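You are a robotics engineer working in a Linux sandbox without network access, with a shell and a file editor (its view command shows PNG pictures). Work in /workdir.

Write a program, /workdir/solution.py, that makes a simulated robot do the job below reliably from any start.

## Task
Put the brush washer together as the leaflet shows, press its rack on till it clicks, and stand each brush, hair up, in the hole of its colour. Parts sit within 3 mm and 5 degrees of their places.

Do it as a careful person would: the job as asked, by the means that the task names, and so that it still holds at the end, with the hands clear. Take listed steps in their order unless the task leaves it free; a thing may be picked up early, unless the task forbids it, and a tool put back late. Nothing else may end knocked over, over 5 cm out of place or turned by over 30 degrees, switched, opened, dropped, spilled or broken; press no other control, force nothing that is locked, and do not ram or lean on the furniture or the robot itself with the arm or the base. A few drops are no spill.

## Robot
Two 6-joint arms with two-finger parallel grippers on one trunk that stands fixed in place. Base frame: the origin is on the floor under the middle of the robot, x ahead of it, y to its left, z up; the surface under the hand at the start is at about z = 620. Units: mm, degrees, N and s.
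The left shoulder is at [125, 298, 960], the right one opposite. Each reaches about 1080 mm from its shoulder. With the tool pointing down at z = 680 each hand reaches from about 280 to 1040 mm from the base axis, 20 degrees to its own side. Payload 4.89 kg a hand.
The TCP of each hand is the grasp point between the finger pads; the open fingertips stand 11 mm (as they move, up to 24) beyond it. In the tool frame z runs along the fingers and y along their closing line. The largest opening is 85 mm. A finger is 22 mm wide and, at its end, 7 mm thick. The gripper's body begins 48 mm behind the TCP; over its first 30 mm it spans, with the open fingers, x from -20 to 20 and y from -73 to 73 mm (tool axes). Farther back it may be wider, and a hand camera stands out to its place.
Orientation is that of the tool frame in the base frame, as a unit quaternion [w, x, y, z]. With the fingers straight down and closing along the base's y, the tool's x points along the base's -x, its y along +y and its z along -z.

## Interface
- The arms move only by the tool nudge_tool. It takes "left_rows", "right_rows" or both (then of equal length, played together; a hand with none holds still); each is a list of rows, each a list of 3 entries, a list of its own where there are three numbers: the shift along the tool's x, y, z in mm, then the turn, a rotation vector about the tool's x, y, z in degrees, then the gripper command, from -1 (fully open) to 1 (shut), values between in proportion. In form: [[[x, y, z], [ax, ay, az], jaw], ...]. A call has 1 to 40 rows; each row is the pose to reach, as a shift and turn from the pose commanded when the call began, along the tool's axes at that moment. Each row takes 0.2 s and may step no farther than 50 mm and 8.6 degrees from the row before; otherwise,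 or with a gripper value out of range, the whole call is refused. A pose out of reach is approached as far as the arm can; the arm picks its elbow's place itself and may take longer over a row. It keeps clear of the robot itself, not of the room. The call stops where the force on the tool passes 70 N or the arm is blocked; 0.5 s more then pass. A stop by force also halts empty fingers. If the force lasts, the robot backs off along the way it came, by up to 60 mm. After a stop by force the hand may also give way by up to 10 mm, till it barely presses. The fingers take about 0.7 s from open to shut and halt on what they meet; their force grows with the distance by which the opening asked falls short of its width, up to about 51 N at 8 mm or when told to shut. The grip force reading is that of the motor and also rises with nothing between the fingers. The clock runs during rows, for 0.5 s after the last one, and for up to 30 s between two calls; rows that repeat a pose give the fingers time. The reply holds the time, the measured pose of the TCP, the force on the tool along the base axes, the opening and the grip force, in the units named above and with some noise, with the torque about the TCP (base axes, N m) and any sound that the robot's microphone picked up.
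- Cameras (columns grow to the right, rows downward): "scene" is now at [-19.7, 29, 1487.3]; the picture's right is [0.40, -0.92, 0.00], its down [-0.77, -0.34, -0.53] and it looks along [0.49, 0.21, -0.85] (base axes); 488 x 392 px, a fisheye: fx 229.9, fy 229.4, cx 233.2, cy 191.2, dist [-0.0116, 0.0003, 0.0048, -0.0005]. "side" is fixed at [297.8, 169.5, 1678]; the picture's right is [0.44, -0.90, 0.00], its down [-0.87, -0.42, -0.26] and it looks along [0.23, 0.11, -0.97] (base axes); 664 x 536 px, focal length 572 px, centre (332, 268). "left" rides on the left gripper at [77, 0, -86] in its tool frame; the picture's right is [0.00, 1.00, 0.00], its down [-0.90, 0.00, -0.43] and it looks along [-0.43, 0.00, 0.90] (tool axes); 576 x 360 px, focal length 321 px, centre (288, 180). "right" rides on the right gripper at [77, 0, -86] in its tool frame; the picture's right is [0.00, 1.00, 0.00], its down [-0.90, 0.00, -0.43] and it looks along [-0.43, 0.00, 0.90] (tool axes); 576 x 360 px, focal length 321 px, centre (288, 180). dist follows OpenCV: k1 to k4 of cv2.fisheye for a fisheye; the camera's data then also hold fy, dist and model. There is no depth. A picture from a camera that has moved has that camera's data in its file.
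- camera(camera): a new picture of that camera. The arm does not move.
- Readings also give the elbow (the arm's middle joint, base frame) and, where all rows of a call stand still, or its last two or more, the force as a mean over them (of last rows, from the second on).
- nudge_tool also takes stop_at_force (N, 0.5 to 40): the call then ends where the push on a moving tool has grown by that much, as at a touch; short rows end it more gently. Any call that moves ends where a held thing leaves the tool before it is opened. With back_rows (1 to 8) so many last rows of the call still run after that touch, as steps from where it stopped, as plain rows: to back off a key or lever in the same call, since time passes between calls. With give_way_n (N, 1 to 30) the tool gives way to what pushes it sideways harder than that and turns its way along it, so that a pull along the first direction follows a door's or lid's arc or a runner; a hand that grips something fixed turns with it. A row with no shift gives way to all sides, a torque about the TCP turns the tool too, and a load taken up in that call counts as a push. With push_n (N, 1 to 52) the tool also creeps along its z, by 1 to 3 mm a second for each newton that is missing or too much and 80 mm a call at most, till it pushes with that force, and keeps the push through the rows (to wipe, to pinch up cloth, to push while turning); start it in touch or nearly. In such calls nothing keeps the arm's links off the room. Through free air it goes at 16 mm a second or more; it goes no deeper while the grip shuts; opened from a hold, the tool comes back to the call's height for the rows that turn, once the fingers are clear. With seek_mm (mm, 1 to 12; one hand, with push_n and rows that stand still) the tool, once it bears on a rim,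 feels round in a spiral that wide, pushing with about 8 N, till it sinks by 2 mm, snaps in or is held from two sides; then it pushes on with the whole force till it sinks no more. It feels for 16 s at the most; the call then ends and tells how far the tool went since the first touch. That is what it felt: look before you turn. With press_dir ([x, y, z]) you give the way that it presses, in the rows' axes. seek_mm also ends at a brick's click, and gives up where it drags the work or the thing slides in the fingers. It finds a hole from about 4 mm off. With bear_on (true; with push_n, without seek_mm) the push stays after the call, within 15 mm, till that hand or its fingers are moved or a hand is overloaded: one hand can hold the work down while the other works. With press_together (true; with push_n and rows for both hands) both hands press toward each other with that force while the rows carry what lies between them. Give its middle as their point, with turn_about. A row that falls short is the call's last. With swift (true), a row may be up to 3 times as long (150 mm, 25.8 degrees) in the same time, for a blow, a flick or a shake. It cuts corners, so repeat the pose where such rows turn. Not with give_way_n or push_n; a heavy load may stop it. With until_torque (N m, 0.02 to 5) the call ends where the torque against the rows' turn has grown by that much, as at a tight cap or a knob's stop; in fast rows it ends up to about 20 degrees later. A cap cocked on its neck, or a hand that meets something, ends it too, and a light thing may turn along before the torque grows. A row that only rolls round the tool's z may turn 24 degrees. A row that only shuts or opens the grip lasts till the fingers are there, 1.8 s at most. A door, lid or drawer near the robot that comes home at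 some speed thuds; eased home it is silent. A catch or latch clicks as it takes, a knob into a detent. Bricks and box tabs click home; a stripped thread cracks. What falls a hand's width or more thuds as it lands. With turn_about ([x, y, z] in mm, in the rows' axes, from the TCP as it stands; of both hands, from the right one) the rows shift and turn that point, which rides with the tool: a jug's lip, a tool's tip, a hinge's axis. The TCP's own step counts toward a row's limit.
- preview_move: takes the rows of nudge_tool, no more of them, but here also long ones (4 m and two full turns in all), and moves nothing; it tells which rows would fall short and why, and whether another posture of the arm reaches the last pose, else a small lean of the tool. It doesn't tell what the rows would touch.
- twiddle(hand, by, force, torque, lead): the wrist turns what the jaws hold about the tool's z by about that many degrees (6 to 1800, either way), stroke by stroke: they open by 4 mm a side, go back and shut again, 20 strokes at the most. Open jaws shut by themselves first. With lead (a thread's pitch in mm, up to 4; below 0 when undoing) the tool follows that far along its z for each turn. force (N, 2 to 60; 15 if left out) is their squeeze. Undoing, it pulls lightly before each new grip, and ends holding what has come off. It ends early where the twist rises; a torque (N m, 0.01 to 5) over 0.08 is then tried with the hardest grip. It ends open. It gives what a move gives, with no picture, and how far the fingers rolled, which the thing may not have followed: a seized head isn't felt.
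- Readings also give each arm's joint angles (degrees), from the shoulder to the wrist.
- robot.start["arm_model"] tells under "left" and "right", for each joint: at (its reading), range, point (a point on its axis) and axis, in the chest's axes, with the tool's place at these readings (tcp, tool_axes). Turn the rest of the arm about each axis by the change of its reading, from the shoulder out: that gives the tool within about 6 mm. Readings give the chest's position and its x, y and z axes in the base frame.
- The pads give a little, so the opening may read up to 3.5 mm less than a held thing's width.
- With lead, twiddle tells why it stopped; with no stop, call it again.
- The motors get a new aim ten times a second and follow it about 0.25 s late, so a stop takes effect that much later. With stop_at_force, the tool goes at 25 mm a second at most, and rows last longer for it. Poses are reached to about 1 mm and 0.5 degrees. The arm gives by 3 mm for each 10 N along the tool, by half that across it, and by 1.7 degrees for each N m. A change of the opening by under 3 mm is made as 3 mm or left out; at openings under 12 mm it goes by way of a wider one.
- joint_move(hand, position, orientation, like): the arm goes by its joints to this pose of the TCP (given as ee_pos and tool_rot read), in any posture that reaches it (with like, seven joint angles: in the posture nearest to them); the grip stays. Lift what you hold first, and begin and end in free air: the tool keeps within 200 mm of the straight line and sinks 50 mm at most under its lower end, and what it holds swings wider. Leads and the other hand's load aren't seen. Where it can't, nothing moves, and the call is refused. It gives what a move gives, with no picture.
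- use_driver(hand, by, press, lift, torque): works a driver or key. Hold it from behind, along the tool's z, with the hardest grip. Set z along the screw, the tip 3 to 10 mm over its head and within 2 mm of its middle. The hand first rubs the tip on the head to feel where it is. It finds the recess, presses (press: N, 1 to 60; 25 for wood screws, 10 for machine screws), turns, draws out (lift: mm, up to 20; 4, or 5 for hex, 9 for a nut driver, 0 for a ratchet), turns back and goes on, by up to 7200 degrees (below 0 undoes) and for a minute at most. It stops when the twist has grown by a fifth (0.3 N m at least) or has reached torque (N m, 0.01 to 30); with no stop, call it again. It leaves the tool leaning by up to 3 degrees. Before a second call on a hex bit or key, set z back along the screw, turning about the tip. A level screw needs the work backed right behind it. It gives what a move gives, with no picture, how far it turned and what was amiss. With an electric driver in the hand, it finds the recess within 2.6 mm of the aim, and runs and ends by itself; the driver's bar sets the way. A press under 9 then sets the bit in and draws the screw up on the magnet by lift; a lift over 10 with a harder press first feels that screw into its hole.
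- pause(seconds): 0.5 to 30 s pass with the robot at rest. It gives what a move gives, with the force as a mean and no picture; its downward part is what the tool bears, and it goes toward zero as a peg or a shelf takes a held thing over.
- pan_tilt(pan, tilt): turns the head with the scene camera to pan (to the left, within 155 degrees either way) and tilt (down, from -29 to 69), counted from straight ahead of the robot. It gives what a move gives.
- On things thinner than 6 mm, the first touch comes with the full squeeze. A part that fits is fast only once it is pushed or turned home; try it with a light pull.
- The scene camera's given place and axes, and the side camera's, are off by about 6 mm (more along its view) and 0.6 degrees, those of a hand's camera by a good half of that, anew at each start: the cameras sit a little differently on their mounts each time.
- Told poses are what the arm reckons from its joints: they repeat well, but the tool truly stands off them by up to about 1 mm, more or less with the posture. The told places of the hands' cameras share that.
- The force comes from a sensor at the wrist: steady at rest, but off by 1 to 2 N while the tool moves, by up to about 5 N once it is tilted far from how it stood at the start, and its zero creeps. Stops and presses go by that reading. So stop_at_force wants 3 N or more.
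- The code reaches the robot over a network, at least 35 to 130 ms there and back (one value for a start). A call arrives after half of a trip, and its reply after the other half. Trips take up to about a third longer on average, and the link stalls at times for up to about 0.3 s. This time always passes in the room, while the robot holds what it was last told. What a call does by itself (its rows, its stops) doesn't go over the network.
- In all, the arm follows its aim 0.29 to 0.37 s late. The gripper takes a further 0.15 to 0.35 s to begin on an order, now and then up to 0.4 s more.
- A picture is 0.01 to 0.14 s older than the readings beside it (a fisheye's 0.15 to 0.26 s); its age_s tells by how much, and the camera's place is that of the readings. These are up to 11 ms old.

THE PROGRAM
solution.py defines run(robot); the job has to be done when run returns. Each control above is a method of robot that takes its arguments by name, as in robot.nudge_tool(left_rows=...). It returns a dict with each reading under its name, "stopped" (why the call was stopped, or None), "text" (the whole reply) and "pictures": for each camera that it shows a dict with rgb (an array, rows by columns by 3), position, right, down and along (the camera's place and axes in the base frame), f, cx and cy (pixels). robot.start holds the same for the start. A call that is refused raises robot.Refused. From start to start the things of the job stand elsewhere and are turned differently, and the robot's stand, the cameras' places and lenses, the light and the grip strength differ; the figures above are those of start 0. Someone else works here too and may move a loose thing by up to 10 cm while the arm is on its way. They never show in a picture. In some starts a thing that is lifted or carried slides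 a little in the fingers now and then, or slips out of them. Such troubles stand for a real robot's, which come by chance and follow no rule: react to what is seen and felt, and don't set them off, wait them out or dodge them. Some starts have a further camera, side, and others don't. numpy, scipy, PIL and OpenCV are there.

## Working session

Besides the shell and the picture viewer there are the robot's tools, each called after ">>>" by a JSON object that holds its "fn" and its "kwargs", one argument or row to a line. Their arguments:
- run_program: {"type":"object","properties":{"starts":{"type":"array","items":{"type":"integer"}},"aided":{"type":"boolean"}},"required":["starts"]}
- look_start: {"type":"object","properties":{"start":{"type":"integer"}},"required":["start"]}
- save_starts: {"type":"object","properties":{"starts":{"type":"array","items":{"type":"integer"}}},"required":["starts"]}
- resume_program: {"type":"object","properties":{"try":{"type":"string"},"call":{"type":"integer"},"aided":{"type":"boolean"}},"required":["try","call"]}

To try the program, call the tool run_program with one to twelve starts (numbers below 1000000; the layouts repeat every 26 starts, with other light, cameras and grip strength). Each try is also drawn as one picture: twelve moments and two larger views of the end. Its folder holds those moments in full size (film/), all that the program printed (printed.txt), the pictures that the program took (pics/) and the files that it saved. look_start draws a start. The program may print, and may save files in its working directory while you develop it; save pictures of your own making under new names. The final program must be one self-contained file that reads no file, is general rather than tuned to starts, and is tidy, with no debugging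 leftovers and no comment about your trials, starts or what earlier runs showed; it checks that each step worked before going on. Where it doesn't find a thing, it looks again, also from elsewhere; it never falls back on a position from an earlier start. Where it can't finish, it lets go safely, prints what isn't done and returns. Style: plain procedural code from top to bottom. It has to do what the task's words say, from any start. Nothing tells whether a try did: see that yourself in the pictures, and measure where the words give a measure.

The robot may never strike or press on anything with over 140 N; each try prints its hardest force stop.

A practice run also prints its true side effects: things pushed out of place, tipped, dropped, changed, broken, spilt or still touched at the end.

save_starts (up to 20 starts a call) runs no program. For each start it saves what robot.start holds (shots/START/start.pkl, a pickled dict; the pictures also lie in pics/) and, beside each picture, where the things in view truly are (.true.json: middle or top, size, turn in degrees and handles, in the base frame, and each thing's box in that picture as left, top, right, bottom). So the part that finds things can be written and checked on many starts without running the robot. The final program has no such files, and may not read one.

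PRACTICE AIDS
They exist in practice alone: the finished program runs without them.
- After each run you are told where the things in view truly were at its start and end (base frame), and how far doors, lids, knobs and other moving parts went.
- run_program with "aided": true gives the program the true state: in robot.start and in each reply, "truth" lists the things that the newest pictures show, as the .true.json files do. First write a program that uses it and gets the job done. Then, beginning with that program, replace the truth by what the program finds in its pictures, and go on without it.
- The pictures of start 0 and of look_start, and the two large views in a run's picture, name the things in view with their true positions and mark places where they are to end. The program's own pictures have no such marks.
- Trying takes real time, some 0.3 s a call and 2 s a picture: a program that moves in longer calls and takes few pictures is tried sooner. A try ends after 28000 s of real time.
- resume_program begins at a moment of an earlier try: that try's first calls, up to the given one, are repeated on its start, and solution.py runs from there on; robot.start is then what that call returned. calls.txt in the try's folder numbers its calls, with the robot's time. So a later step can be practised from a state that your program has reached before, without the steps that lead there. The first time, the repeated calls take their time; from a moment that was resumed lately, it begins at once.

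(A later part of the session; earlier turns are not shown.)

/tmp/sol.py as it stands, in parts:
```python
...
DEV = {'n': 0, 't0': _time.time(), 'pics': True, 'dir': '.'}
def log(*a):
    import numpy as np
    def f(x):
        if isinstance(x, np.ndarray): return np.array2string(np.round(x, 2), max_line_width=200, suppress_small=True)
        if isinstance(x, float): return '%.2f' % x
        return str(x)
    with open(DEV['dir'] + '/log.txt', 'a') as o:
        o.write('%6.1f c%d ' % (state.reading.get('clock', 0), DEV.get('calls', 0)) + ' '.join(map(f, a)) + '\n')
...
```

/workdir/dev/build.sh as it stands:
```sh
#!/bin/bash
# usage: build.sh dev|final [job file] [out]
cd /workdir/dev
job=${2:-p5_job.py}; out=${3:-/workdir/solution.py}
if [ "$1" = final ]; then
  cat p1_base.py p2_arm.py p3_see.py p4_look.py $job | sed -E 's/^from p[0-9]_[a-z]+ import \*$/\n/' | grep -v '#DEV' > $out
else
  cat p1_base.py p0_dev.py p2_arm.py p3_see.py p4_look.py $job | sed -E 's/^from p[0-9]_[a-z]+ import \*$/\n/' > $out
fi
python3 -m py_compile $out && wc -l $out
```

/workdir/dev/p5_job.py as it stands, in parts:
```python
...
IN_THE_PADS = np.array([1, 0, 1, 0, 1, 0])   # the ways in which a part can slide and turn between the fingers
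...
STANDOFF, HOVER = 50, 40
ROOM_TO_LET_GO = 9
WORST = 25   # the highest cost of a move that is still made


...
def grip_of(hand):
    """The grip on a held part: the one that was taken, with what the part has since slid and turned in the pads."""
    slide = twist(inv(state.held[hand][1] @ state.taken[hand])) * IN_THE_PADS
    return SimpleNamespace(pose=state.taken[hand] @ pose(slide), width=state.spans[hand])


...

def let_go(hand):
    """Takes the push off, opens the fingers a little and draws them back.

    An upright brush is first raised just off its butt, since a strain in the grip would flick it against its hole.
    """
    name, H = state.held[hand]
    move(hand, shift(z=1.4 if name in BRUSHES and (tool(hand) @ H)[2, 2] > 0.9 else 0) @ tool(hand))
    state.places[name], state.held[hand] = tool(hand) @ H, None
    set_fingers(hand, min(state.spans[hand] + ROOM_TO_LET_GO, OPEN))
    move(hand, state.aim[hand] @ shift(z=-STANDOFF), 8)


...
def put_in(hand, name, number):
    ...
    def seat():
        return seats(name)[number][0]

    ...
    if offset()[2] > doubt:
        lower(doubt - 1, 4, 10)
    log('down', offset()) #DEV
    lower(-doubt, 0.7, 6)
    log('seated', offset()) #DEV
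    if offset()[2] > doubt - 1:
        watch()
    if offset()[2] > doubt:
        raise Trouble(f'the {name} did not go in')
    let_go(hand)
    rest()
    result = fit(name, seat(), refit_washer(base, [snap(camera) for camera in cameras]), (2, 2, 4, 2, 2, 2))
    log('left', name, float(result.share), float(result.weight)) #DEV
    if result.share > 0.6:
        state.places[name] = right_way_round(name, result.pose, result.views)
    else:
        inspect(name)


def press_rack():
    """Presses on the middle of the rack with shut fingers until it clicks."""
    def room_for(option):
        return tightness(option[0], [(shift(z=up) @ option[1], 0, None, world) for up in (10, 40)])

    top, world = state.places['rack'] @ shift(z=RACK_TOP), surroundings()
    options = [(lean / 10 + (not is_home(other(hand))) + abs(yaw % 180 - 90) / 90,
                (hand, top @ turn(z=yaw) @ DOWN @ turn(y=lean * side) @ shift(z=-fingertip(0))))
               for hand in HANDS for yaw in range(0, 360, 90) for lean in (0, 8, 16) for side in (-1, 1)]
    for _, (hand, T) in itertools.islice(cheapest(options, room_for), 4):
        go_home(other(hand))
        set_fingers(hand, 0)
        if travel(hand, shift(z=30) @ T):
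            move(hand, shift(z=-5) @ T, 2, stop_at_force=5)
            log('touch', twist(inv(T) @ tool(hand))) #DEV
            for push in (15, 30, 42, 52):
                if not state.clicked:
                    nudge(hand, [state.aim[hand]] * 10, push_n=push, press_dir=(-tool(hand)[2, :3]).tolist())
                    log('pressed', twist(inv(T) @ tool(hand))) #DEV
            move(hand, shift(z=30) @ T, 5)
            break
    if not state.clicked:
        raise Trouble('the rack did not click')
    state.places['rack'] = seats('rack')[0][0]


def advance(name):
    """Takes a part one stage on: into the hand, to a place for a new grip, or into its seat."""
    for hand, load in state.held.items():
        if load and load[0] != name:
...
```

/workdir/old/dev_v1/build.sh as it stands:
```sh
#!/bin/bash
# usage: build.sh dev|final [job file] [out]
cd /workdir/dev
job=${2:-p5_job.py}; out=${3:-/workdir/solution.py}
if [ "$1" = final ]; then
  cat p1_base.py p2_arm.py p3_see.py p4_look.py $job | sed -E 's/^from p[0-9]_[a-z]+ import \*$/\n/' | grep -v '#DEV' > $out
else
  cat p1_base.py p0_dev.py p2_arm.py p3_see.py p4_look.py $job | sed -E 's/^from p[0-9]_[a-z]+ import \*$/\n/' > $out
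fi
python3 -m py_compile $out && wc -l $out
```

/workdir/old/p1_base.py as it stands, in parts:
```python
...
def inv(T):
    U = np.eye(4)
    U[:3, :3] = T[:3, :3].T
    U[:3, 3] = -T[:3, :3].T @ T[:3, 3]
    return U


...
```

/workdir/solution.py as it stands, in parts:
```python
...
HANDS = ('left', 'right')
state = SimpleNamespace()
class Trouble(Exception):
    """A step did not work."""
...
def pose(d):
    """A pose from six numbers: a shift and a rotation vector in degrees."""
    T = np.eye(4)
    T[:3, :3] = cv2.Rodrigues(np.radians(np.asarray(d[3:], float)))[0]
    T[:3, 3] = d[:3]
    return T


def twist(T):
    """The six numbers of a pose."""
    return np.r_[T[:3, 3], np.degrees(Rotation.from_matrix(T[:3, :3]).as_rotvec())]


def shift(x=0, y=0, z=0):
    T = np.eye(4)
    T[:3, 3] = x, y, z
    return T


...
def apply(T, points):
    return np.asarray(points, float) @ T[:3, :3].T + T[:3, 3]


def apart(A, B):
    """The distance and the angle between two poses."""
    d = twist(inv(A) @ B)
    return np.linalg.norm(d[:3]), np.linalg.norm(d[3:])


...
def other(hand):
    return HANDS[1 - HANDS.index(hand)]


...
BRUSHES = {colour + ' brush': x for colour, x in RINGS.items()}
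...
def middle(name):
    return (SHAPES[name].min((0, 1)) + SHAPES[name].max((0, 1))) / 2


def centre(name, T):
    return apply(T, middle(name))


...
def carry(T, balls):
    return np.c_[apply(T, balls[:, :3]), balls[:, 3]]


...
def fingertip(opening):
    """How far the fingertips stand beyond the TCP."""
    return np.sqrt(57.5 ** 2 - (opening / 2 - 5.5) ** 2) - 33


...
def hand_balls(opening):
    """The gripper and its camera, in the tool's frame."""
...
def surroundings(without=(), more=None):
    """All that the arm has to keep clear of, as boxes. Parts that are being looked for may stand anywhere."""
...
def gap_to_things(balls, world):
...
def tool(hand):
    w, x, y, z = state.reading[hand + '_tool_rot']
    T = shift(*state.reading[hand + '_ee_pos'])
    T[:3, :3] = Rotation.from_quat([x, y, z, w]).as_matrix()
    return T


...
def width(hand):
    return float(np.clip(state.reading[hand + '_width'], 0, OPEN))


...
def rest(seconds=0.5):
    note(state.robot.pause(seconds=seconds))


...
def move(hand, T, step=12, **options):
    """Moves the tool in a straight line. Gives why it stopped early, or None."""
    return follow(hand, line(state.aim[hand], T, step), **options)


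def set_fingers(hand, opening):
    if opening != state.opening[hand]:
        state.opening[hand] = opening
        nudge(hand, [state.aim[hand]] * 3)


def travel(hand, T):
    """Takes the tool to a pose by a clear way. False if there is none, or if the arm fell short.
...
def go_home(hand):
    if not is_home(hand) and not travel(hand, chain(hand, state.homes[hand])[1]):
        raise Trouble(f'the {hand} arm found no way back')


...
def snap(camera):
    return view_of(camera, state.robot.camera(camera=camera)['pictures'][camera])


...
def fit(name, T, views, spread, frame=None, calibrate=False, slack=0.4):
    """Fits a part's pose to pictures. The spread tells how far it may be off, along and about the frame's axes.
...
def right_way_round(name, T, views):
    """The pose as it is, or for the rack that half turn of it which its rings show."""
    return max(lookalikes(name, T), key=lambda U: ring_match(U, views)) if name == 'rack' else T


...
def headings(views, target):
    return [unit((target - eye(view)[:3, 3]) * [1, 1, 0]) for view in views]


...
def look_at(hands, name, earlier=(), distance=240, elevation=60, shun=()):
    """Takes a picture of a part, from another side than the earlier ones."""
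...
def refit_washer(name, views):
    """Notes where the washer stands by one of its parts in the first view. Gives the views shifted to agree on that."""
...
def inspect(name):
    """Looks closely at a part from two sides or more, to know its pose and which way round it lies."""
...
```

```bash
cd /workdir && sed -n 1,330p dev/p3_see.py
```

```text
from p2_arm import *
# ---------------------------------------------------------------- pictures

HUES = {'grey': [(0, 0)], 'wood': [(0.155, -0.21)], 'red': [(0.9, -0.12), (0.6, -0.05)], 'yellow': [(0.21, -1.1)],
        'blue': [(-0.3, 0.42), (-0.13, 0.22)], 'teal': [(-0.8, -0.03), (-0.36, 0)],
        'green': [(-0.55, -0.5), (-0.32, -0.3)]}   # the log of red and of blue over green, in light and in shade
LOOSE, WIDE = (5, 5, 6, 4, 4, 5), (6, 6, 9, 9, 9, 7)   # how far a pose may be off, in mm and degrees
TILTS = [turn(y=pitch) @ turn(x=roll) for pitch in (0, -25, 25) for roll in range(-90, 270, 20)]
AIM = 18   # the middle of what the fingers leave free of a picture lies this far off the tool's z


def told_eye(picture):
    T = shift(*picture['position'])
    T[:3, :3] = Rotation.from_matrix(np.c_[picture['right'], picture['down'], picture['along']]).as_matrix()
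    return T


def colour_cast(camera, hues):
    """The tint that best lays grey and wood on the two commonest hues in all of a camera's pictures."""
    counts = np.histogram2d(*hues.T, bins=120, range=[[-0.6, 0.6]] * 2)[0]
    state.hue_counts[camera] = state.hue_counts.get(camera, 0) + counts
    common = np.log(cv2.GaussianBlur(state.hue_counts[camera], (0, 0), 3) + 1)
    tints = np.array(list(itertools.product(np.arange(-0.2, 0.21, 0.01), repeat=2)))
    scores = sum(sample(common, (tints + HUES[colour])[:, ::-1] * 100 + 59.5) for colour in ('grey', 'wood'))
    return tints[np.argmax(scores - 25 * (tints ** 2).sum(1))]


def view_of(camera, picture):
    """A picture as a pinhole would see it, with the colour of each pixel and the robot as it stood."""
    rgb = picture['rgb']
    lens = np.array([[picture['f'], 0, picture['cx'] - 0.5], [0, picture.get('fy', picture['f']), picture['cy'] - 0.5],
                     [0, 0, 1]])
    if 'dist' in picture:
        model = cv2.fisheye if picture.get('model') == 'fisheye' else cv2
        straight = np.array([[picture['f'], 0, 400], [0, picture['f'], 300], [0, 0, 1]])
        maps = model.initUndistortRectifyMap(lens, picture['dist'], np.eye(3), straight, (800, 600), cv2.CV_32FC1)
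        rgb, lens = cv2.remap(rgb, *maps, cv2.INTER_LINEAR), straight
    rgb = cv2.GaussianBlur(rgb.astype(np.float32), (0, 0), 0.6)
    view = SimpleNamespace(camera=camera, holder=tool(camera) if camera in HANDS else told_eye(picture), lens=lens,
                           rgb=rgb, size=np.array(rgb.shape[1::-1]))
    arms = np.concatenate([arm_now(hand, loaded=False) for hand in HANDS])
    view.arms = arms[np.linalg.norm(arms[:, :3] - eye(view)[:3, 3], axis=1) > arms[:, 3] + 25]
    view.robot = robot_mask(view)
    logs = np.log(cv2.GaussianBlur(rgb, (0, 0), 0.6) + 8)
    hue = logs[..., ::2] - logs[..., 1:2]
    hue -= colour_cast(camera, hue[(rgb.min(-1) > 30) & (rgb.max(-1) < 240) & (view.robot == 0)])
    view.hue = hue
    misses = [np.min([((hue - np.float32(h)) ** 2).sum(-1) for h in shades], axis=0) for shades in HUES.values()]
    nearest = np.argmin(misses, axis=0)
    view.colour = {name: np.uint8(nearest == k) for k, name in enumerate(HUES)}
    view.likeness = {name: view.colour[colour] for name, colour in COLOURS.items()}
    warmth = hue @ HUES['wood'][0] / np.sum(np.square(HUES['wood']))
    grey = np.maximum(1 - view.colour['wood'], np.clip(3.4 - 4 * warmth, 0, 1))   # in the shade it takes on wood's hue
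    view.likeness.update(rack=grey, basin=grey, comb=grey * (view.colour['grey'] | view.colour['wood']))
    view.likeness['yellow brush'] = np.clip(-0.6 - 2 * hue[..., 1], 0, 1) * (hue[..., 0] > 0)   # it pales in a sheen
    return view


def snap(camera):
    return view_of(camera, state.robot.camera(camera=camera)['pictures'][camera])


def eye(view):
    return view.holder @ state.mounts.get(view.camera, np.eye(4))


def project(view, points):
    p = apply(inv(eye(view)), points) @ view.lens.T
    return p[..., :2] / np.maximum(p[..., 2:], 1)


def on_plane(view, pixels, height):
    """Where the rays of these pixels meet a level plane."""
    C = eye(view)
    rays = (np.asarray(pixels) - view.lens[:2, 2]) / view.lens.diagonal()[:2] @ C[:3, :2].T + C[:3, 2]
    return C[:3, 3] + rays * (height - C[2, 3]) / np.minimum(rays[..., 2:], -1e-3)


def sample(image, pixels):
    flat = pixels.reshape(len(pixels), -1, 2).astype(np.float32)
    how = cv2.INTER_CUBIC if image.ndim == 3 else cv2.INTER_LINEAR
    return cv2.remap(image.astype(np.float32), flat, None, how).reshape(pixels.shape[:-1] + image.shape[2:])


def silhouette(view, groups):
    """The pixels that convex bodies cover, each given by points."""
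    mask = np.zeros(view.rgb.shape[:2], np.uint8)
    for pixels, depth in zip(project(view, groups), apply(inv(eye(view)), groups)[..., 2]):
        if (depth > 10).any():
            cv2.fillConvexPoly(mask, cv2.convexHull(np.int32(pixels[depth > 10] * 8)), 1, shift=3)
    return mask


def robot_mask(view):
    around = unit(lattice(np.array([box(-1, 1, -1, 1, -1, 1)]), 4))
    arms = view.arms[:, None, :3] + (view.arms[:, 3, None, None] + 5) * around
    return silhouette(view, arms) | silhouette(view, apply(state.chest, lattice(TRUNK[:1], 9)))


def things(without):
    """The name and pose of each part that has been seen, whether it is held or not."""
    held = {load[0]: tool(hand) @ load[1] for hand, load in state.held.items() if load}
    return {name: T for name, T in {**state.places, **held}.items() if name != without}


def screens(without):
    """The boxes that can hide a part."""
    solids = [(T, SHAPES[name]) for name, T in things(without).items()]
    return solids + [(state.chest, TRUNK[:1])] + (leaflet_solids() if state.leaflet is not None else [])


def in_sight(points, origin, solids, balls=np.zeros((0, 4)), slack=3.0):
    """Which points can be seen from the origin. What lies within the slack of a point does not hide it."""
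    rays, lengths = unit(origin - points), np.linalg.norm(origin - points, axis=1)[:, None]
    along = rays @ (balls[:, :3] - origin).T
    missed = ((balls[:, :3] - origin) ** 2).sum(1) - along ** 2 > (balls[:, 3] + 1) ** 2
    free = (missed | (along > 0) | (-along > lengths)).all(1)
    for T, boxes in solids:
        steps = (rays @ T[:3, :3] + 1e-9)[:, None, None]
        reach = (boxes + [[0.03], [-0.03]] - apply(inv(T), points)[:, None, None]) / steps
        enter, leave = reach.min(2).max(-1), reach.max(2).min(-1)
        free &= ~((leave > np.maximum(enter, slack)) & (enter < lengths)).any(1)
    return free


# ---------------------------------------------------------------- fitting a part's edges to pictures

def edge_clues(name, T, view, reach):
    """For each edge in sight: its place, its pull per mm, its weight, and the steps in the picture beside it."""
    C = eye(view)
    pieces = apply(T, edges(name, apply(inv(T), C[:3, 3])))
    ends = project(view, pieces)
    keep = (apply(inv(C), pieces)[..., 2].min(1) > 20) & ((ends > 3) & (ends < view.size - 4)).all((1, 2))
    pieces = pieces[keep & (np.linalg.norm(ends[:, 1] - ends[:, 0], axis=1) > 2.5)]
    probes = (np.array([[0.85, 0.15], [0.15, 0.85]]) @ pieces).reshape(-1, 3)
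    seen = in_sight(probes, C[:3, 3], screens(name), view.arms)
    if name not in BRUSHES:
        seen &= in_sight(probes, C[:3, 3], [(T, SHAPES[name])], slack=0)
    pieces = pieces[seen.reshape(-1, 2).all(1)]
    if len(pieces) < 3:
        return None
    ends, places = project(view, pieces), pieces.mean(1)
    mid, span = ends.mean(1), ends[:, 1] - ends[:, 0]
    normal = unit(span[:, ::-1] * [-1, 1])
    across = np.arange(-reach - 2, reach + 2.1, 0.5)
    spots = (mid[:, None, None] + span[:, None, None] * np.linspace(-0.35, 0.35, 5)[:, None, None]
             + normal[:, None, None] * across[:, None])
    profile, coloured = sample(view.rgb, spots).mean(1), sample(view.likeness[name], spots).mean(1)
    slope = np.linalg.norm(profile[:, 2:] - profile[:, :-2], axis=-1)
    before, here, after = slope[:, 2:-4], slope[:, 3:-3], slope[:, 4:-2]
    noise = 2 + 0.025 * profile[:, 4:-4].mean(-1)
    strength = (here >= before) * (here >= after) * here ** 2 / (here ** 2 + noise ** 2)
    cover = silhouette(view, apply(T, lumps(name)))
    for side, share in ((-2, coloured[:, :-8]), (2, coloured[:, 8:])):
        inside = sample(cover, mid + side * normal)[:, None]
        strength *= inside * (0.15 + 0.85 * share) + (1 - inside) * (1 - 0.5 * share)
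    offsets = across[4:-4] + np.clip(0.25 * (before - after) / np.minimum(before - 2 * here + after, -1e-6), -0.3, 0.3)
    best = np.argsort(-strength, axis=1)[:, :2 + int(reach) // 5]
    local = apply(inv(C), places)
    pull = np.c_[normal, -(normal * local[:, :2]).sum(1) / local[:, 2]] * view.lens[0, 0] / local[:, 2:] @ C[:3, :3].T
    weights = np.clip(np.linalg.norm(span, axis=1) / 14, 0.4, 1)
    return places, pull, weights, np.take_along_axis(offsets, best, 1), np.take_along_axis(strength, best, 1)


def leverage(frame, places, pull):
    """How many pixels each edge moves for each mm and each degree of a motion in this frame."""
    pull = pull @ frame[:3, :3]
    return np.c_[pull, np.radians(np.cross(apply(inv(frame), places), pull))]


def likeliest(J, weights, offsets, strengths, mean, spread, blur, starts):
    """The motion that lays most edges on steps in the picture, sought from several starts with a shrinking blur."""
    x = np.r_[np.zeros((1, len(mean))), state.random.normal(mean, spread, (starts, len(mean)))]
    for sigma in np.geomspace(blur, 0.6, 7):
        shares = strengths * np.exp(-0.5 * ((offsets - (x @ J.T)[..., None]) / sigma) ** 2)
        total = shares.sum(-1) + 0.08
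        scale = weights / total / sigma ** 2
        normal = (scale * shares.sum(-1))[:, None] * J.T @ J + np.diag(spread ** -2.0)
        x = np.linalg.solve(normal, ((scale * (shares * offsets).sum(-1)) @ J + mean / spread ** 2)[..., None])[..., 0]
    return x[np.argmax(np.log(total) @ weights - 0.5 * (((x - mean) / spread) ** 2).sum(1))]


def fit(name, T, views, spread, frame=None, calibrate=False, slack=0.4):
    """Fits a part's pose to pictures. The spread tells how far it may be off, along and about the frame's axes.

    Gives the pose, the views shifted to agree on it, the share of the edges that were found and their weight.
    The slack tells how far the views after the first may be shifted. It can refine the camera's mount too.
    """
    frame = level(T @ shift(*middle(name))) if frame is None else frame
    spread = np.r_[spread, np.repeat([2.5, 0.4] if calibrate else [1e-3, 1e-3], 3),
                   np.repeat([0.3 if views[1:] else 1e-3] + [slack] * len(views[1:]), 3)]
    x, first, hand = np.zeros(len(spread)), T, views[0].camera
    mount, views = state.mounts[hand], [SimpleNamespace(**vars(view)) for view in views]
    holders = [view.holder for view in views]
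    nearest = min(np.linalg.norm(eye(view)[:3, 3] - centre(name, T)) for view in views)
    doubt = (spread[:3].max() + spread[3:6].max() + spread[6]) * views[0].lens[0, 0] / nearest
    for reach, starts in ((int(np.clip(2 * doubt, 4, 30)), 40), (int(np.clip(doubt / 2, 3, 8)), 8), (3, 0), (2, 0)):
        rows = []
        for k, view in enumerate(views):
            clues = edge_clues(name, T, view, reach)
            if clues:
                own = np.kron(np.eye(len(views))[k], -clues[1])
                J = np.c_[leverage(frame @ pose(x[:6]), *clues[:2]), -leverage(eye(view), *clues[:2]), own]
                rows.append((J, *clues[2:]))
        if not rows:
            return SimpleNamespace(pose=first, views=views, share=0.0, weight=0.0, merit=0.0)
        J, weights, offsets, strengths = map(np.concatenate, zip(*rows))
        step = likeliest(J, weights, offsets, strengths, -x, spread, max(reach / 5, 0.8), starts)
        x += step
        T = frame @ pose(x[:6]) @ inv(frame) @ first
        state.mounts[hand] = mount @ pose(x[6:12] * calibrate)
        for view, holder, error in zip(views, holders, x[12:].reshape(-1, 3)):
            view.holder = shift(*error) @ holder
    hits = (np.minimum(strengths / 0.3, 1) * (np.abs(offsets - (J @ step)[:, None]) < 1)).max(1)
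    show(name, T, views, hits @ weights / weights.sum(), weights.sum(), x) #DEV
    return SimpleNamespace(pose=T, views=views, share=hits @ weights / weights.sum(), weight=weights.sum(),
                           merit=(hits - 0.5) @ weights)


# ---------------------------------------------------------------- finding things in pictures

def marks(boxes, count, colour, weight):
    """Points that should show a colour, or, with a weight below zero, should not."""
    return np.unique(lattice(np.array(boxes), count).reshape(-1, 3), axis=0), colour, weight


def scan(views, expected, frame, span):
    """The level pose near a frame at which the points of a thing best show their colours, and how well (0 to 1)."""
    terms = [(view, points, weight, cv2.GaussianBlur((2.0 * view.colour[colour] - 1) * (1 - view.robot), (0, 0), 1.5))
             for view in views for points, colour, weight in expected]
    tries = state.random.uniform(-1, 1, (8000, 3)) * span
    for narrow in (0.08, 0.04, 0.02, 0.01, 0.005):
        cos, sin = np.cos(np.radians(tries[:, 2:])), np.sin(np.radians(tries[:, 2:]))
        scores = 0
        for view, points, weight, image in terms:
            x, y, z = points.T
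            moved = np.stack([tries[:, :1] + cos * x - sin * y, tries[:, 1:2] + sin * x + cos * y, z + 0 * cos], -1)
            scores += weight * sample(image, project(view, apply(frame, moved))).mean(1)
        best = tries[np.argsort(-scores)[:30]]
        tries = np.r_[best, state.random.normal(np.repeat(best, 20, axis=0), narrow * np.array(span))]
    quality = scores.max() / sum(abs(weight) for _, _, weight in expected)
    return frame @ shift(*best[0, :2]) @ turn(z=best[0, 2]), quality


def scan_for_board(view):
    """A grey basin on a wooden table, with no wood to the table's sides."""
    top, sides = -BOARD_THICKNESS, (-1, 1)
    expected = [marks([box(-100, 42, -100, 100, 20, 68)], 4, 'grey', 2),
                marks([box(-195, 495, s * 400, s * 492, top, top) for s in sides], 4, 'wood', 2),
                marks([box(-90, 10, s * 135, s * 160, 40, 40) for s in sides], 3, 'wood', 1),
                marks([box(-195, -115, -120, 120, 0, 0), box(130, 170, -120, 120, 0, 0)], 4, 'wood', 1),
                marks([box(-100, 495, s * 508, s * 550, top, top) for s in sides], 4, 'wood', -2)]
    return scan([view], expected, shift(550, 0, TABLE_TOP + BOARD_THICKNESS), (400, 700, 80))


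def scan_for_leaflet(views):
    """A grey sheet that leans back, with wood before it and beside it."""
    lean, half = np.degrees(np.arctan2(LEAFLET_DEPTH / 2, LEAFLET_HEIGHT)), LEAFLET_WIDTH / 2
    face = shift(x=-LEAFLET_DEPTH / 2) @ turn(y=lean)
    expected = [marks([box(0, 0, 4 - half, half - 4, 3, 12), box(0, 0, 4 - half, half - 4, 30, 110)], 5, 'grey', 2),
                marks([box(0, 0, s * (half + 4), s * (half + 20), 0, 110) for s in (-1, 1)], 3, 'wood', 1),
                marks([box(-12, -3, -half, half, 0, 0)], 5, 'wood', 1)]
    expected = [(apply(face, points), colour, weight) for points, colour, weight in expected]
    return scan(views, expected, state.board @ shift(300, 0, -BOARD_THICKNESS), (80, 220, 20))


def patches_of(name, view):
    """The pixels where a part could show, and the numbered patches of its colour among them."""
    covered, grey = view.robot.copy(), COLOURS[name] == 'grey'
    for T, boxes in screens(name):
        if grey or boxes is not SHAPES['basin']:
            covered |= silhouette(view, apply(T, lattice(boxes, 9 if boxes.max() > 200 else 2)))
    ground = apply(inv(state.board), on_plane(view, np.dstack(np.meshgrid(*map(np.arange, view.size))), TABLE_TOP))
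    margin = -6 if grey else 100
    on_table = ((ground[..., :2] > TABLE[0, :2] - margin) & (ground[..., :2] < TABLE[1, :2] + margin)).all(-1)
    free = np.uint8(on_table) * (1 - cv2.dilate(covered, np.ones((5, 5))))
    coloured = 1 - view.colour['wood'] if name == 'basin' else view.colour[COLOURS[name]]
    coloured = cv2.morphologyEx(coloured * free, cv2.MORPH_OPEN, np.ones((3, 3)))
    return free, cv2.connectedComponents(coloured)[1]


def slide_onto(name, T, view, free, patch, span):
    """Shifts a pose over the table to where its silhouette overlaps a patch most. Gives the overlap too."""
    cover = silhouette(view, apply(T, lumps(name)))
    u, v, w, h = cv2.boundingRect(cover)
    if w * h == 0:
        return 0.0, T
    window = (w + 2 * span, h + 2 * span), (u + (w - 1) / 2, v + (h - 1) / 2)
    both, shown = (cv2.matchTemplate(cv2.getRectSubPix(layer, *window), np.float32(cover[v:v + h, u:u + w]),
                                     cv2.TM_CCORR) for layer in (patch, free))
    _, overlap, _, offset = cv2.minMaxLoc(both / (0.7 * shown + 0.3 * cover.sum() + patch.sum() - both))
    here = centre(name, T)
    return overlap, shift(*on_plane(view, project(view, here) + offset - span, here[2]) - here) @ T


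def search(name, view, attitudes):
    """Poses on the board whose silhouette fits a patch of the part's colour, each with its overlap, the best first."""
    free, labels = patches_of(name, view)
    labels[[0, -1]], labels[:, [0, -1]], free[[0, -1]], free[:, [0, -1]] = 0, 0, 0, 0
    areas, free, found = np.bincount(labels.ravel()), np.float32(free), []
    floor = shift(z=state.board[2, 3] + (RAIL_HEIGHT / 2 if name in BRUSHES else -2))
    poses = [floor @ turn(z=yaw) @ T for T in [resting(name, A) for A in attitudes] for yaw in range(0, 360, 10)]
    for k in [k for k in 1 + np.argsort(-areas[1:])[:4] if areas[k] > 150]:
        patch, pixel = np.float32(labels == k), np.argwhere(labels == k).mean(0)[::-1]
        placed = [shift(*on_plane(view, pixel, centre(name, T)[2])[:2]) @ T for T in poses]
        ranked = sorted((slide_onto(name, T, view, free, patch, 30) for T in placed), key=lambda entry: -entry[0])
        for n, (_, T) in enumerate(ranked[:8 + len(attitudes) // 2]):
            if all(apart(T, U)[1] > 25 for _, U in ranked[:n]):
                about = shift(*centre(name, T))
                found.append(max((slide_onto(name, about @ turn(z=yaw) @ inv(about) @ T, view, free, patch, 20)
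                                  for yaw in range(-8, 9, 2)), key=lambda entry: entry[0]))
    return sorted(found, key=lambda entry: -entry[0])


def tumbled(name, views):
    """Poses of any tilt that suit the last view, each raised along its line of sight to suit the other views."""
    def coloured(T):
        covers = [(silhouette(view, apply(T, lumps(name))), view.colour[COLOURS[name]]) for view in views[:-1]]
        return sum((cover & colour).sum() / (cover.sum() + 1) for cover, colour in covers)

    poses = []
    for _, T in search(name, views[-1], RESTS[name] + TILTS[:18 if name in BRUSHES else None])[:14]:
        ray = eye(views[-1])[:3, 3] - centre(name, T)
        poses.append(max((shift(*ray * rise / ray[2]) @ T for rise in (6, 0, *range(12, 85, 6))), key=coloured))
    return poses


def shown_share(name, T, view):
    """The share of a part's outline box that is in the picture and that nothing known covers."""
    pixels = project(view, apply(T, lumps(name).reshape(-1, 3)))
```

```bash
cd /workdir && grep -n "take(\|fetch(" dev/p5_job.py; grep -n -A22 "^def move(" dev/p2_arm.py; grep -n -A16 "^def set_fingers" dev/p2_arm.py;  grep -n -A22 "^def travel" dev/p2_arm.py; grep -n -A14 "^def rise" dev/p2_arm.py; grep -n -A14 "^def right_way_round" dev/p3_see.py; grep -n -A5 "^def level\|^def twist" dev/p1_base.py; tail -22 dev/x_flat.py
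```

```text
225:def take(hand, name, grip):
269:def fetch(name, options):
273:        if take(hand, name, grip):
443:    hand = fetch(RAKE, itertools.islice(pick_options(RAKE, T, ON_END[:1], onward, 6), 4))
595:            if not fetch(name, ways_to_pick(name)):
332:def move(hand, T, step=12, **options):
333-    """Moves the tool in a straight line. Gives why it stopped early, or None."""
334-    return follow(hand, line(state.aim[hand], T, step), **options)
335-
336-
337-def set_fingers(hand, opening):
338-    if opening != state.opening[hand]:
339-        state.opening[hand] = opening
340-        nudge(hand, [state.aim[hand]] * 3)
341-
342-
343-def travel(hand, T):
344-    """Takes the tool to a pose by a clear way. False if there is none, or if the arm fell short.
345-
346-    A load may come to hang lower than is known, so it is carried slowly and the arm stops at a touch.
347-    """
348-    goal = solve(hand, T)
349-    way = None if goal is None else find_way(hand, goal)
350-    if way is None:
351-        log('no way', hand, goal) #DEV
352-        return False
353-    poses = line(state.aim[hand], chain(hand, way[0])[1], 30)
354-    for a, b in zip(way, way[1:]):
337:def set_fingers(hand, opening):
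338-    if opening != state.opening[hand]:
339-        state.opening[hand] = opening
340-        nudge(hand, [state.aim[hand]] * 3)
341-
342-
343-def travel(hand, T):
344-    """Takes the tool to a pose by a clear way. False if there is none, or if the arm fell short.
345-
346-    A load may come to hang lower than is known, so it is carried slowly and the arm stops at a touch.
347-    """
348-    goal = solve(hand, T)
349-    way = None if goal is None else find_way(hand, goal)
350-    if way is None:
351-        log('no way', hand, goal) #DEV
352-        return False
353-    poses = line(state.aim[hand], chain(hand, way[0])[1], 30)
343:def travel(hand, T):
344-    """Takes the tool to a pose by a clear way. False if there is none, or if the arm fell short.
345-
346-    A load may come to hang lower than is known, so it is carried slowly and the arm stops at a touch.
347-    """
348-    goal = solve(hand, T)
349-    way = None if goal is None else find_way(hand, goal)
350-    if way is None:
351-        log('no way', hand, goal) #DEV
352-        return False
353-    poses = line(state.aim[hand], chain(hand, way[0])[1], 30)
354-    for a, b in zip(way, way[1:]):
355-        for q in joint_line(hand, a, b, 26 if state.held[hand] else 36):
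356-            U = chain(hand, q)[1]
357-            poses += line(poses[-1], U, 14 if U[2, 3] < state.board[2, 3] + 130 else 45)
358-        poses.append(poses[-1])
359-    stopped = follow(hand, poses, stop_at_force=16) if state.held[hand] else follow(hand, poses)
360-    if stopped:
361-        raise Trouble(f'the {hand} arm was stopped on its way: {stopped}')
362-    distance, angle = apart(tool(hand), T)
363-    return distance < 6 and angle < 3
364-
365-
366:def rise(hand):
367-    """Draws a hand that is low up and away: a loaded one straight up, an empty one back along its fingers first."""
368-    load = state.held[hand]
369-    lowest = arm_balls(hand, joints(hand), width(hand), load)[-1][:, 2].min()
370-    height = state.board[2, 3] + (70 if load else 130) - lowest
371-    if height > 0:
372-        back = state.aim[hand] @ shift(z=0 if load else -25)
373-        poses = line(state.aim[hand], back, 5) + line(back, shift(z=height) @ back, 5)
374-        scene = (width(hand), None, surroundings(), arm_now(other(hand)))
375-        least = min(clearance(hand, joints(hand), *scene), 5) - 2
376-        poses = list(itertools.takewhile(lambda T: clearance(hand, solve(hand, T), *scene) > least, poses))
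377-        follow(hand, poses, stop_at_force=25)
378-
379-
380-def is_home(hand):
357:def right_way_round(name, T, views):
358-    """The pose as it is, or for the rack that half turn of it which its rings show."""
359-    return max(lookalikes(name, T), key=lambda U: ring_match(U, views)) if name == 'rack' else T
360-
361-
362-def best_fit(name, poses, views, spread, frame=None):
363-    fits = [fit(name, T, views, spread, frame) for T in poses]
364-    if name == 'rack':
365-        for result in fits:
366-            result.merit += 10 * ring_match(result.pose, views)
367-    return max(fits, key=lambda result: result.merit)
368-
369-
370-def fit_anyhow(name, views):
371-    """Fits a part that may lie in any way. None if nothing in the pictures looks like it."""
36:def twist(T):
37-    """The six numbers of a pose."""
38-    return np.r_[T[:3, 3], np.degrees(Rotation.from_matrix(T[:3, :3]).as_rotvec())]
39-
40-
41-def shift(x=0, y=0, z=0):
--
65:def level(T):
66-    """The upright pose with the same place and heading."""
67-    return shift(*T[:3, 3]) @ turn(z=np.degrees(np.arctan2(T[1, 0], T[0, 0])))
68-
69-
70-def unrolled(T):
        get_bearings()
        for name in STEPS[:2]:
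            log('=====', name) #DEV
            try:
                inspect(name)
                stage = FLAT, stand_planner(name, FLAT, lambda T: 0, 12)
                hand = fetch(name, itertools.islice(pick_options(name, state.places[name], *stage, 4), 4))
                T = stage[1](hand, grip_of(hand))[1]
                travel(hand, shift(z=20) @ T @ inv(state.held[hand][1]))
                move(hand, T @ inv(state.held[hand][1]), 3, stop_at_force=4)
                let_go(hand)
                state.places[name] = shift(z=-12) @ state.places[name]
            except Trouble as t:
                log('SETUP', t)
            log('FLAT NOW')
            fit_part(name)
        left = []
    except (Trouble, robot.Refused) as trouble:
        print(f'Stopping, since {trouble}.')
        left = [name for name in STEPS if name not in state.done]
    clear_hands()
    print('Not in place: ' + ', '.join(left) + '.' if left else 'The washer is assembled and the brushes stand in it.')
```

```bash
cd /workdir && python3 - <<'E'
p='dev/p5_job.py'; s=open(p).read()
a=s.index('def take(hand, name, grip):'); b=s.index('def let_go(hand):')
s=s[:a]+'''def pinch(hand, name, grip, T):
    """Takes the fingers from the standoff round a part at a pose, and shuts them."""
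    goal, stroke = T @ grip.pose, fingertip(grip.width) - fingertip(grip.opening)
    on_floor = gap_to_things(carry(goal, hand_balls(round(grip.width))), surroundings(without=[name])) < 1.8
    if not move(hand, goal @ shift(z=-STANDOFF)) and not move(hand, goal @ shift(z=-4), 5, stop_at_force=6):
        if move(hand, goal @ shift(z=on_floor * (stroke + 3)), 0.7, stop_at_force=4):
            move(hand, tool(hand) @ shift(z=-stroke - 0.5))
        log('arrived', twist(inv(goal) @ tool(hand))) #DEV
        if apart(tool(hand), goal)[0] < stroke + 4:
            set_fingers(hand, 0)
    if abs(width(hand) - grip.width + 0.5) > 2.5 or state.opening[hand]:
        set_fingers(hand, grip.opening)
        move(hand, goal @ shift(z=-STANDOFF))
        state.misses.append((name, grip.pose))
        raise Trouble(f'the {name} was not gripped')
    state.taken[hand] = grip.pose @ pose(twist(inv(goal) @ tool(hand)) * IN_THE_PADS)
    state.held[hand], state.spans[hand] = (name, inv(state.taken[hand])), width(hand)
    del state.places[name]


def take(hand, name, grip):
    """Comes up to a part, looks once more, grips it and lifts it. False if the hand cannot get there."""
    go_home(other(hand))
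    set_fingers(hand, grip.opening)
    if not travel(hand, state.places[name] @ grip.pose @ shift(z=-STANDOFF)):
        return False
    rest()
    result = fit(name, state.places[name], [snap(hand)], (1.5, 1.5, 1, 0.5, 0.5, 0.7))
    if result.share < 0.55 and result.weight > 4:
        raise Trouble(f'the {name} was no longer where it had been')
    pinch(hand, name, grip, result.pose)
    stopped = move(hand, shift(z=STANDOFF) @ state.aim[hand], 5, stop_at_force=30)
    if stopped:
        raise Trouble(f'the {name} could not be lifted: {stopped}')
    return True


'''+s[b:]
old=s[s.index("        raise Trouble(f'the {name} did not go in')\n"):s.index('def press_rack():')]
new='''        raise Trouble(f'the {name} did not go in')
    grip = grip_of(hand)
    let_go(hand)
    rest()
    result = fit(name, seat(), refit_washer(base, [snap(camera) for camera in cameras]), (2, 2, 4, 2, 2, 2))
    log('left', name, float(result.share), float(result.weight)) #DEV
    if result.share > 0.6:
        state.places[name] = right_way_round(name, result.pose, result.views)
        if name in BRUSHES:
            straighten(hand, name, grip, seat)
    else:
        inspect(name)


def straighten(hand, name, grip, seat):
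    """A brush has play in its hole. While it is seen to lean too far, it is gripped again and set in the middle."""
    grip.opening = grip.width + ROOM_TO_LET_GO
    for tries_left in range(4, -1, -1):
        front = snap(hand)
        ahead = headings([front], seat()[:3, 3])[0]
        views = refit_washer('rack', [front, look_at(HANDS, name, elevation=38, shun=[ahead, -ahead])])
        result = fit(name, seat(), views, (2, 2, 4, 2, 2, 2))
        stance = inv(seat()) @ result.pose
        log('STANCE', name, tries_left, float(result.share), 'butt', stance[:3, 3], 'mouth', apply(stance, [0, 0, 56.5])[:2], 'mid', centre(name, stance)[:2], float(np.hypot(*centre(name, stance)[:2])), 'abs', centre(name, result.pose), 'rack', state.places['rack'][:2, 3], 'ang', float(np.degrees(np.arccos(ahead @ headings(views[1:], seat()[:3, 3])[0])))) #DEV
        if tries_left == 4: stance_ok = False #DEV
        else: stance_ok = np.hypot(*centre(name, stance)[:2]) < OFF_AXIS #DEV
        if result.share < 0.6 or stance_ok or not tries_left:
            return
        state.places[name] = result.pose
        go_home(other(hand))
        set_fingers(hand, grip.opening)
        if not travel(hand, result.pose @ grip.pose @ shift(z=-STANDOFF)):
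            return
        rest()
        refit_washer('rack', [snap(hand)])
        pinch(hand, name, grip, seat() @ stance)
        move(hand, seat() @ shift(z=stance[2, 3]) @ state.taken[hand], 1, stop_at_force=4)
        log('RESET', twist(inv(seat()) @ tool(hand) @ state.held[hand][1])) #DEV
        let_go(hand)
        log('RELEASED', twist(inv(seat()) @ state.places[name])) #DEV
        rest()


'''
s=s.replace(old,new)
s=s.replace("ROOM_TO_LET_GO = 9\n","ROOM_TO_LET_GO = 9\nOFF_AXIS = 2.4   # how far the middle of a brush may be from the axis of its hole\n")
s=s.replace("""    grip = grip_of(hand)
    let_go(hand)
    rest()
    result""","""    grip = grip_of(hand)
    let_go(hand)
    log('RELEASED', twist(inv(seat()) @ state.places[name])) #DEV
    rest()
    result""")
open(p,'w').write(s)
E
dev/build.sh dev
```

```text
2039 /workdir/solution.py
```

>>> {"fn": "run_program", "kwargs": {
  "starts": [341,344,347,354,357,359]
}}

```text
start 341: the program ran to its end; ended at 1570 s after 615 calls; force stops 0; side effects: none; picture: runs/035_start341/film.png
truly, at the start (base frame, mm): long divider middle [668.0, 140.0, 672.0], turned 180.0 degrees; short divider middle [583.0, 140.0, 672.0], turned -90.0 degrees; scrub plate middle [655.0, 305.0, 670.0], turned 125.0 degrees; wiper comb middle [424.0, 101.0, 644.0], turned -9.0 degrees; flat wash brush middle [555.0, -371.0, 649.0], turned -90.0 degrees; stippling brush middle [555.0, -309.0, 649.0], turned -90.0 degrees; pointed brush middle [555.0, -431.0, 649.0], turned -90.0 degrees; brush rack middle [502.0, -491.0, 646.0], turned 172.0 degrees; brush basin middle [588.0, -100.0, 664.0], turned -90.0 degrees; washer parts board middle [588.0, -100.0, 635.0], turned -90.0 degrees
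truly, at the end (base frame, mm): long divider middle [558.0, -103.0, 674.0], turned -90.0 degrees; short divider middle [558.0, -153.0, 674.0], turned 89.0 degrees; scrub plate middle [557.0, -47.0, 675.0], turned -90.0 degrees; wiper comb middle [558.0, -56.0, 702.0], turned -90.0 degrees; flat wash brush middle [667.0, -52.0, 740.0], turned -78.0 degrees; stippling brush middle [668.0, -98.0, 740.0], turned -101.0 degrees; pointed brush middle [671.0, -154.0, 740.0], turned -78.0 degrees; brush rack middle [671.0, -101.0, 667.0], turned -90.0 degrees
truly, parts that move: top plan chest drawer slides from 0 (shut) to 613 (open) mm: 0 at the start, 0 to 0 on the way, 0 at the end; second plan chest drawer slides from 0 (shut) to 613 (open) mm: 0 at the start, 0 to 0 on the way, 0 at the end; third plan chest drawer slides from 0 (shut) to 613 (open) mm: 0 at the start, 0 to 0 on the way, 0 at the end
The washer is assembled and the brushes stand in it.

start 344: the program ran to its end; ended at 1502 s after 621 calls; force stops 0; side effects: none; picture: runs/035_start344/film.png
truly, at the start (base frame, mm): long divider middle [718.0, 240.0, 672.0], turned -180.0 degrees; short divider middle [633.0, 240.0, 672.0], turned -90.0 degrees; scrub plate middle [636.0, 396.0, 670.0], turned -9.0 degrees; wiper comb middle [503.0, 312.0, 644.0], turned -141.0 degrees; flat wash brush middle [606.0, -271.0, 649.0], turned -90.0 degrees; stippling brush middle [605.0, -209.0, 649.0], turned -90.0 degrees; pointed brush middle [606.0, -331.0, 649.0], turned -90.0 degrees; brush rack middle [797.0, -316.0, 646.0], turned -4.0 degrees; brush basin middle [638.0, 0.0, 664.0], turned -90.0 degrees
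truly, at the end (base frame, mm): long divider middle [608.0, -3.0, 674.0], turned -90.0 degrees; short divider middle [608.0, -52.0, 674.0], turned -90.0 degrees; scrub plate middle [608.0, 54.0, 675.0], turned -90.0 degrees; wiper comb middle [609.0, 44.0, 702.0], turned 90.0 degrees; flat wash brush middle [720.0, 50.0, 740.0], turned -79.0 degrees; stippling brush middle [718.0, 3.0, 740.0], turned -100.0 degrees; pointed brush middle [720.0, -53.0, 740.0], turned -78.0 degrees; brush rack middle [721.0, -1.0, 667.0], turned -90.0 degrees
truly, parts that move: top plan chest drawer slides from 0 (shut) to 613 (open) mm: 0 at the start, 0 to 0 on the way, 0 at the end; second plan chest drawer slides from 0 (shut) to 613 (open) mm: 0 at the start, 0 to 0 on the way, 0 at the end; third plan chest drawer slides from 0 (shut) to 613 (open) mm: 0 at the start, 0 to 0 on the way, 0 at the end
The washer is assembled and the brushes stand in it.

start 347: the program ran to its end; ended at 1750 s after 612 calls; force stops 0; side effects: none; picture: runs/035_start347/film.png
truly, at the start (base frame, mm): long divider middle [718.0, 140.0, 672.0], turned -180.0 degrees; short divider middle [633.0, 140.0, 672.0], turned -90.0 degrees; scrub plate middle [601.0, 304.0, 670.0], turned 85.0 degrees; wiper comb middle [492.0, 34.0, 644.0], turned -179.0 degrees; flat wash brush middle [606.0, -371.0, 649.0], turned -90.0 degrees; stippling brush middle [605.0, -309.0, 649.0], turned -90.0 degrees; pointed brush middle [606.0, -431.0, 649.0], turned -90.0 degrees; brush rack middle [801.0, -456.0, 646.0], turned -127.0 degrees; brush basin middle [638.0, -100.0, 664.0], turned -90.0 degrees; washer parts board middle [638.0, -100.0, 635.0], turned -90.0 degrees
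truly, at the end (base frame, mm): long divider middle [609.0, -103.0, 674.0], turned -90.0 degrees; short divider middle [610.0, -152.0, 674.0], turned -90.0 degrees; scrub plate middle [609.0, -46.0, 675.0], turned -89.0 degrees; wiper comb middle [610.0, -55.0, 702.0], turned 90.0 degrees; flat wash brush middle [722.0, -48.0, 740.0], turned -78.0 degrees; stippling brush middle [723.0, -100.0, 740.0], turned -101.0 degrees; pointed brush middle [723.0, -150.0, 740.0], turned -79.0 degrees; brush rack middle [722.0, -100.0, 667.0], turned -90.0 degrees
truly, parts that move: top plan chest drawer slides from 0 (shut) to 613 (open) mm: 0 at the start, 0 to 0 on the way, 0 at the end; second plan chest drawer slides from 0 (shut) to 613 (open) mm: 0 at the start, 0 to 0 on the way, 0 at the end; third plan chest drawer slides from 0 (shut) to 613 (open) mm: 0 at the start, 0 to 0 on the way, 0 at the end
Trying again, since the rack slipped out of the fingers.
The washer is assembled and the brushes stand in it.

start 354: the program ran to its end; ended at 1549 s after 573 calls; force stops 0; side effects: none; picture: runs/035_start354/film.png
truly, at the start (base frame, mm): long divider middle [301.0, 714.0, 672.0], turned -135.0 degrees; short divider middle [241.0, 653.0, 672.0], turned -45.0 degrees; scrub plate middle [167.0, 770.0, 670.0], turned -45.0 degrees; wiper comb middle [78.0, 785.0, 640.0], turned 132.0 degrees; flat wash brush middle [583.0, 273.0, 649.0], turned -45.0 degrees; stippling brush middle [540.0, 317.0, 649.0], turned -45.0 degrees; pointed brush middle [626.0, 231.0, 649.0], turned -45.0 degrees; brush rack middle [755.0, 254.0, 646.0], turned 22.0 degrees
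truly, at the end (base frame, mm): long divider middle [395.0, 464.0, 674.0], turned -45.0 degrees; short divider middle [429.0, 429.0, 674.0], turned 135.0 degrees; scrub plate middle [356.0, 504.0, 675.0], turned -46.0 degrees; wiper comb middle [362.0, 498.0, 702.0], turned 134.0 degrees; flat wash brush middle [436.0, 582.0, 740.0], turned 146.0 degrees; stippling brush middle [474.0, 543.0, 740.0], turned -57.0 degrees; pointed brush middle [512.0, 506.0, 740.0], turned -35.0 degrees; brush rack middle [474.0, 545.0, 667.0], turned -46.0 degrees; dryer switch middle [565.0, -733.0, 798.0], slid to 0.0 (shut 0.0, open 12.0); hair dryer middle [548.0, -773.0, 778.0], turned -135.0 degrees
truly, parts that move: top plan chest drawer slides from 0 (shut) to 613 (open) mm: 0 at the start, 0 to 0 on the way, 0 at the end; second plan chest drawer slides from 0 (shut) to 613 (open) mm: 0 at the start, 0 to 0 on the way, 0 at the end; third plan chest drawer slides from 0 (shut) to 613 (open) mm: 0 at the start, 0 to 0 on the way, 0 at the end; dryer switch slides from 0 (shut) to 12 (open) mm: 0 at the start, 0 to 0 on the way, 0 at the end
The washer is assembled and the brushes stand in it.

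start 357: the program ran to its end; ended at 3517 s after 1217 calls; force stops 0; side effects: washer round brush on the floor; picture: runs/035_start357/film.png
truly, at the start (base frame, mm): long divider middle [301.0, 714.0, 672.0], turned -135.0 degrees; short divider middle [241.0, 653.0, 672.0], turned -45.0 degrees; scrub plate middle [68.0, 710.0, 670.0], turned -53.0 degrees; wiper comb middle [228.0, 479.0, 644.0], turned 46.0 degrees; flat wash brush middle [583.0, 273.0, 649.0], turned -45.0 degrees; stippling brush middle [540.0, 317.0, 649.0], turned -45.0 degrees; pointed brush middle [626.0, 231.0, 649.0], turned -45.0 degrees; brush rack middle [785.0, 381.0, 643.0], turned -27.0 degrees
truly, at the end (base frame, mm): long divider middle [395.0, 464.0, 674.0], turned -45.0 degrees; short divider middle [430.0, 430.0, 674.0], turned 135.0 degrees; scrub plate middle [355.0, 504.0, 675.0], turned -44.0 degrees; wiper comb middle [312.0, 427.0, 644.0], turned 40.0 degrees; flat wash brush middle [583.0, 273.0, 649.0], turned -45.0 degrees; stippling brush middle [540.0, 317.0, 649.0], turned -45.0 degrees; pointed brush middle [77.0, 285.0, 5.0], turned 106.0 degrees; brush rack middle [785.0, 382.0, 643.0], turned -27.0 degrees; dryer switch middle [565.0, -733.0, 798.0], slid to 0.0 (shut 0.0, open 12.0); hair dryer middle [548.0, -773.0, 778.0], turned -135.0 degrees
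truly, parts that move: top plan chest drawer slides from 0 (shut) to 613 (open) mm: 0 at the start, 0 to 0 on the way, 0 at the end; second plan chest drawer slides from 0 (shut) to 613 (open) mm: 0 at the start, 0 to 0 on the way, 0 at the end; third plan chest drawer slides from 0 (shut) to 613 (open) mm: 0 at the start, 0 to 0 on the way, 0 at the end; fourth plan chest drawer slides from 0 (shut) to 613 (open) mm: 0 at the start, 0 to 0 on the way, 0 at the end; dryer fan turns from 0 (shut) to 360 (open) degrees: -0 at the start, -0 to -0 on the way, -0 at the end; dryer switch slides from 0 (shut) to 12 (open) mm: 0 at the start, 0 to 0 on the way, 0 at the end
Trying again, since the left hand could not get down beside the comb.
Trying again, since the green brush slipped out of the fingers.
Trying again, since the green brush could not be made out.
Trying again, since the green brush could not be made out.
Trying again, since the green brush could not be made out.
Trying again, since the green brush could not be made out.
Trying again, since the green brush could not be made out.
Trying again, since the green brush could not be made out.
Trying again, since the green brush could not be made out.
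Trying again, since the green brush could not be made out.
Stopping, since the comb could not be put in its place.
Not in place: comb, rack, red brush, yellow brush, green brush.

start 359: the program ran to its end; ended at 1274 s after 511 calls; force stops 0; side effects: none; picture: runs/035_start359/film.png
truly, at the start (base frame, mm): long divider middle [718.0, 240.0, 672.0], turned 180.0 degrees; short divider middle [633.0, 240.0, 672.0], turned -90.0 degrees; scrub plate middle [644.0, 406.0, 670.0], turned 158.0 degrees; wiper comb middle [515.0, 182.0, 644.0], turned 44.0 degrees; flat wash brush middle [605.0, -271.0, 649.0], turned -90.0 degrees; stippling brush middle [605.0, -209.0, 649.0], turned -90.0 degrees; pointed brush middle [605.0, -331.0, 649.0], turned -90.0 degrees; brush rack middle [619.0, -403.0, 646.0], turned 176.0 degrees; brush basin middle [638.0, 0.0, 664.0], turned -90.0 degrees; washer parts board middle [638.0, 0.0, 635.0], turned -90.0 degrees
truly, at the end (base frame, mm): long divider middle [609.0, -2.0, 674.0], turned -90.0 degrees; short divider middle [609.0, -51.0, 674.0], turned -90.0 degrees; scrub plate middle [608.0, 54.0, 675.0], turned -90.0 degrees; wiper comb middle [609.0, 45.0, 702.0], turned 90.0 degrees; flat wash brush middle [722.0, 52.0, 740.0], turned -79.0 degrees; stippling brush middle [723.0, 0.0, 740.0], turned -102.0 degrees; pointed brush middle [723.0, -52.0, 740.0], turned -79.0 degrees; brush rack middle [722.0, 0.0, 667.0], turned -90.0 degrees
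truly, parts that move: top plan chest drawer slides from 0 (shut) to 613 (open) mm: 0 at the start, 0 to 0 on the way, 0 at the end; second plan chest drawer slides from 0 (shut) to 613 (open) mm: 0 at the start, 0 to 0 on the way, 0 at the end; third plan chest drawer slides from 0 (shut) to 613 (open) mm: 0 at the start, 0 to 0 on the way, 0 at the end
The washer is assembled and the brushes stand in it.
```

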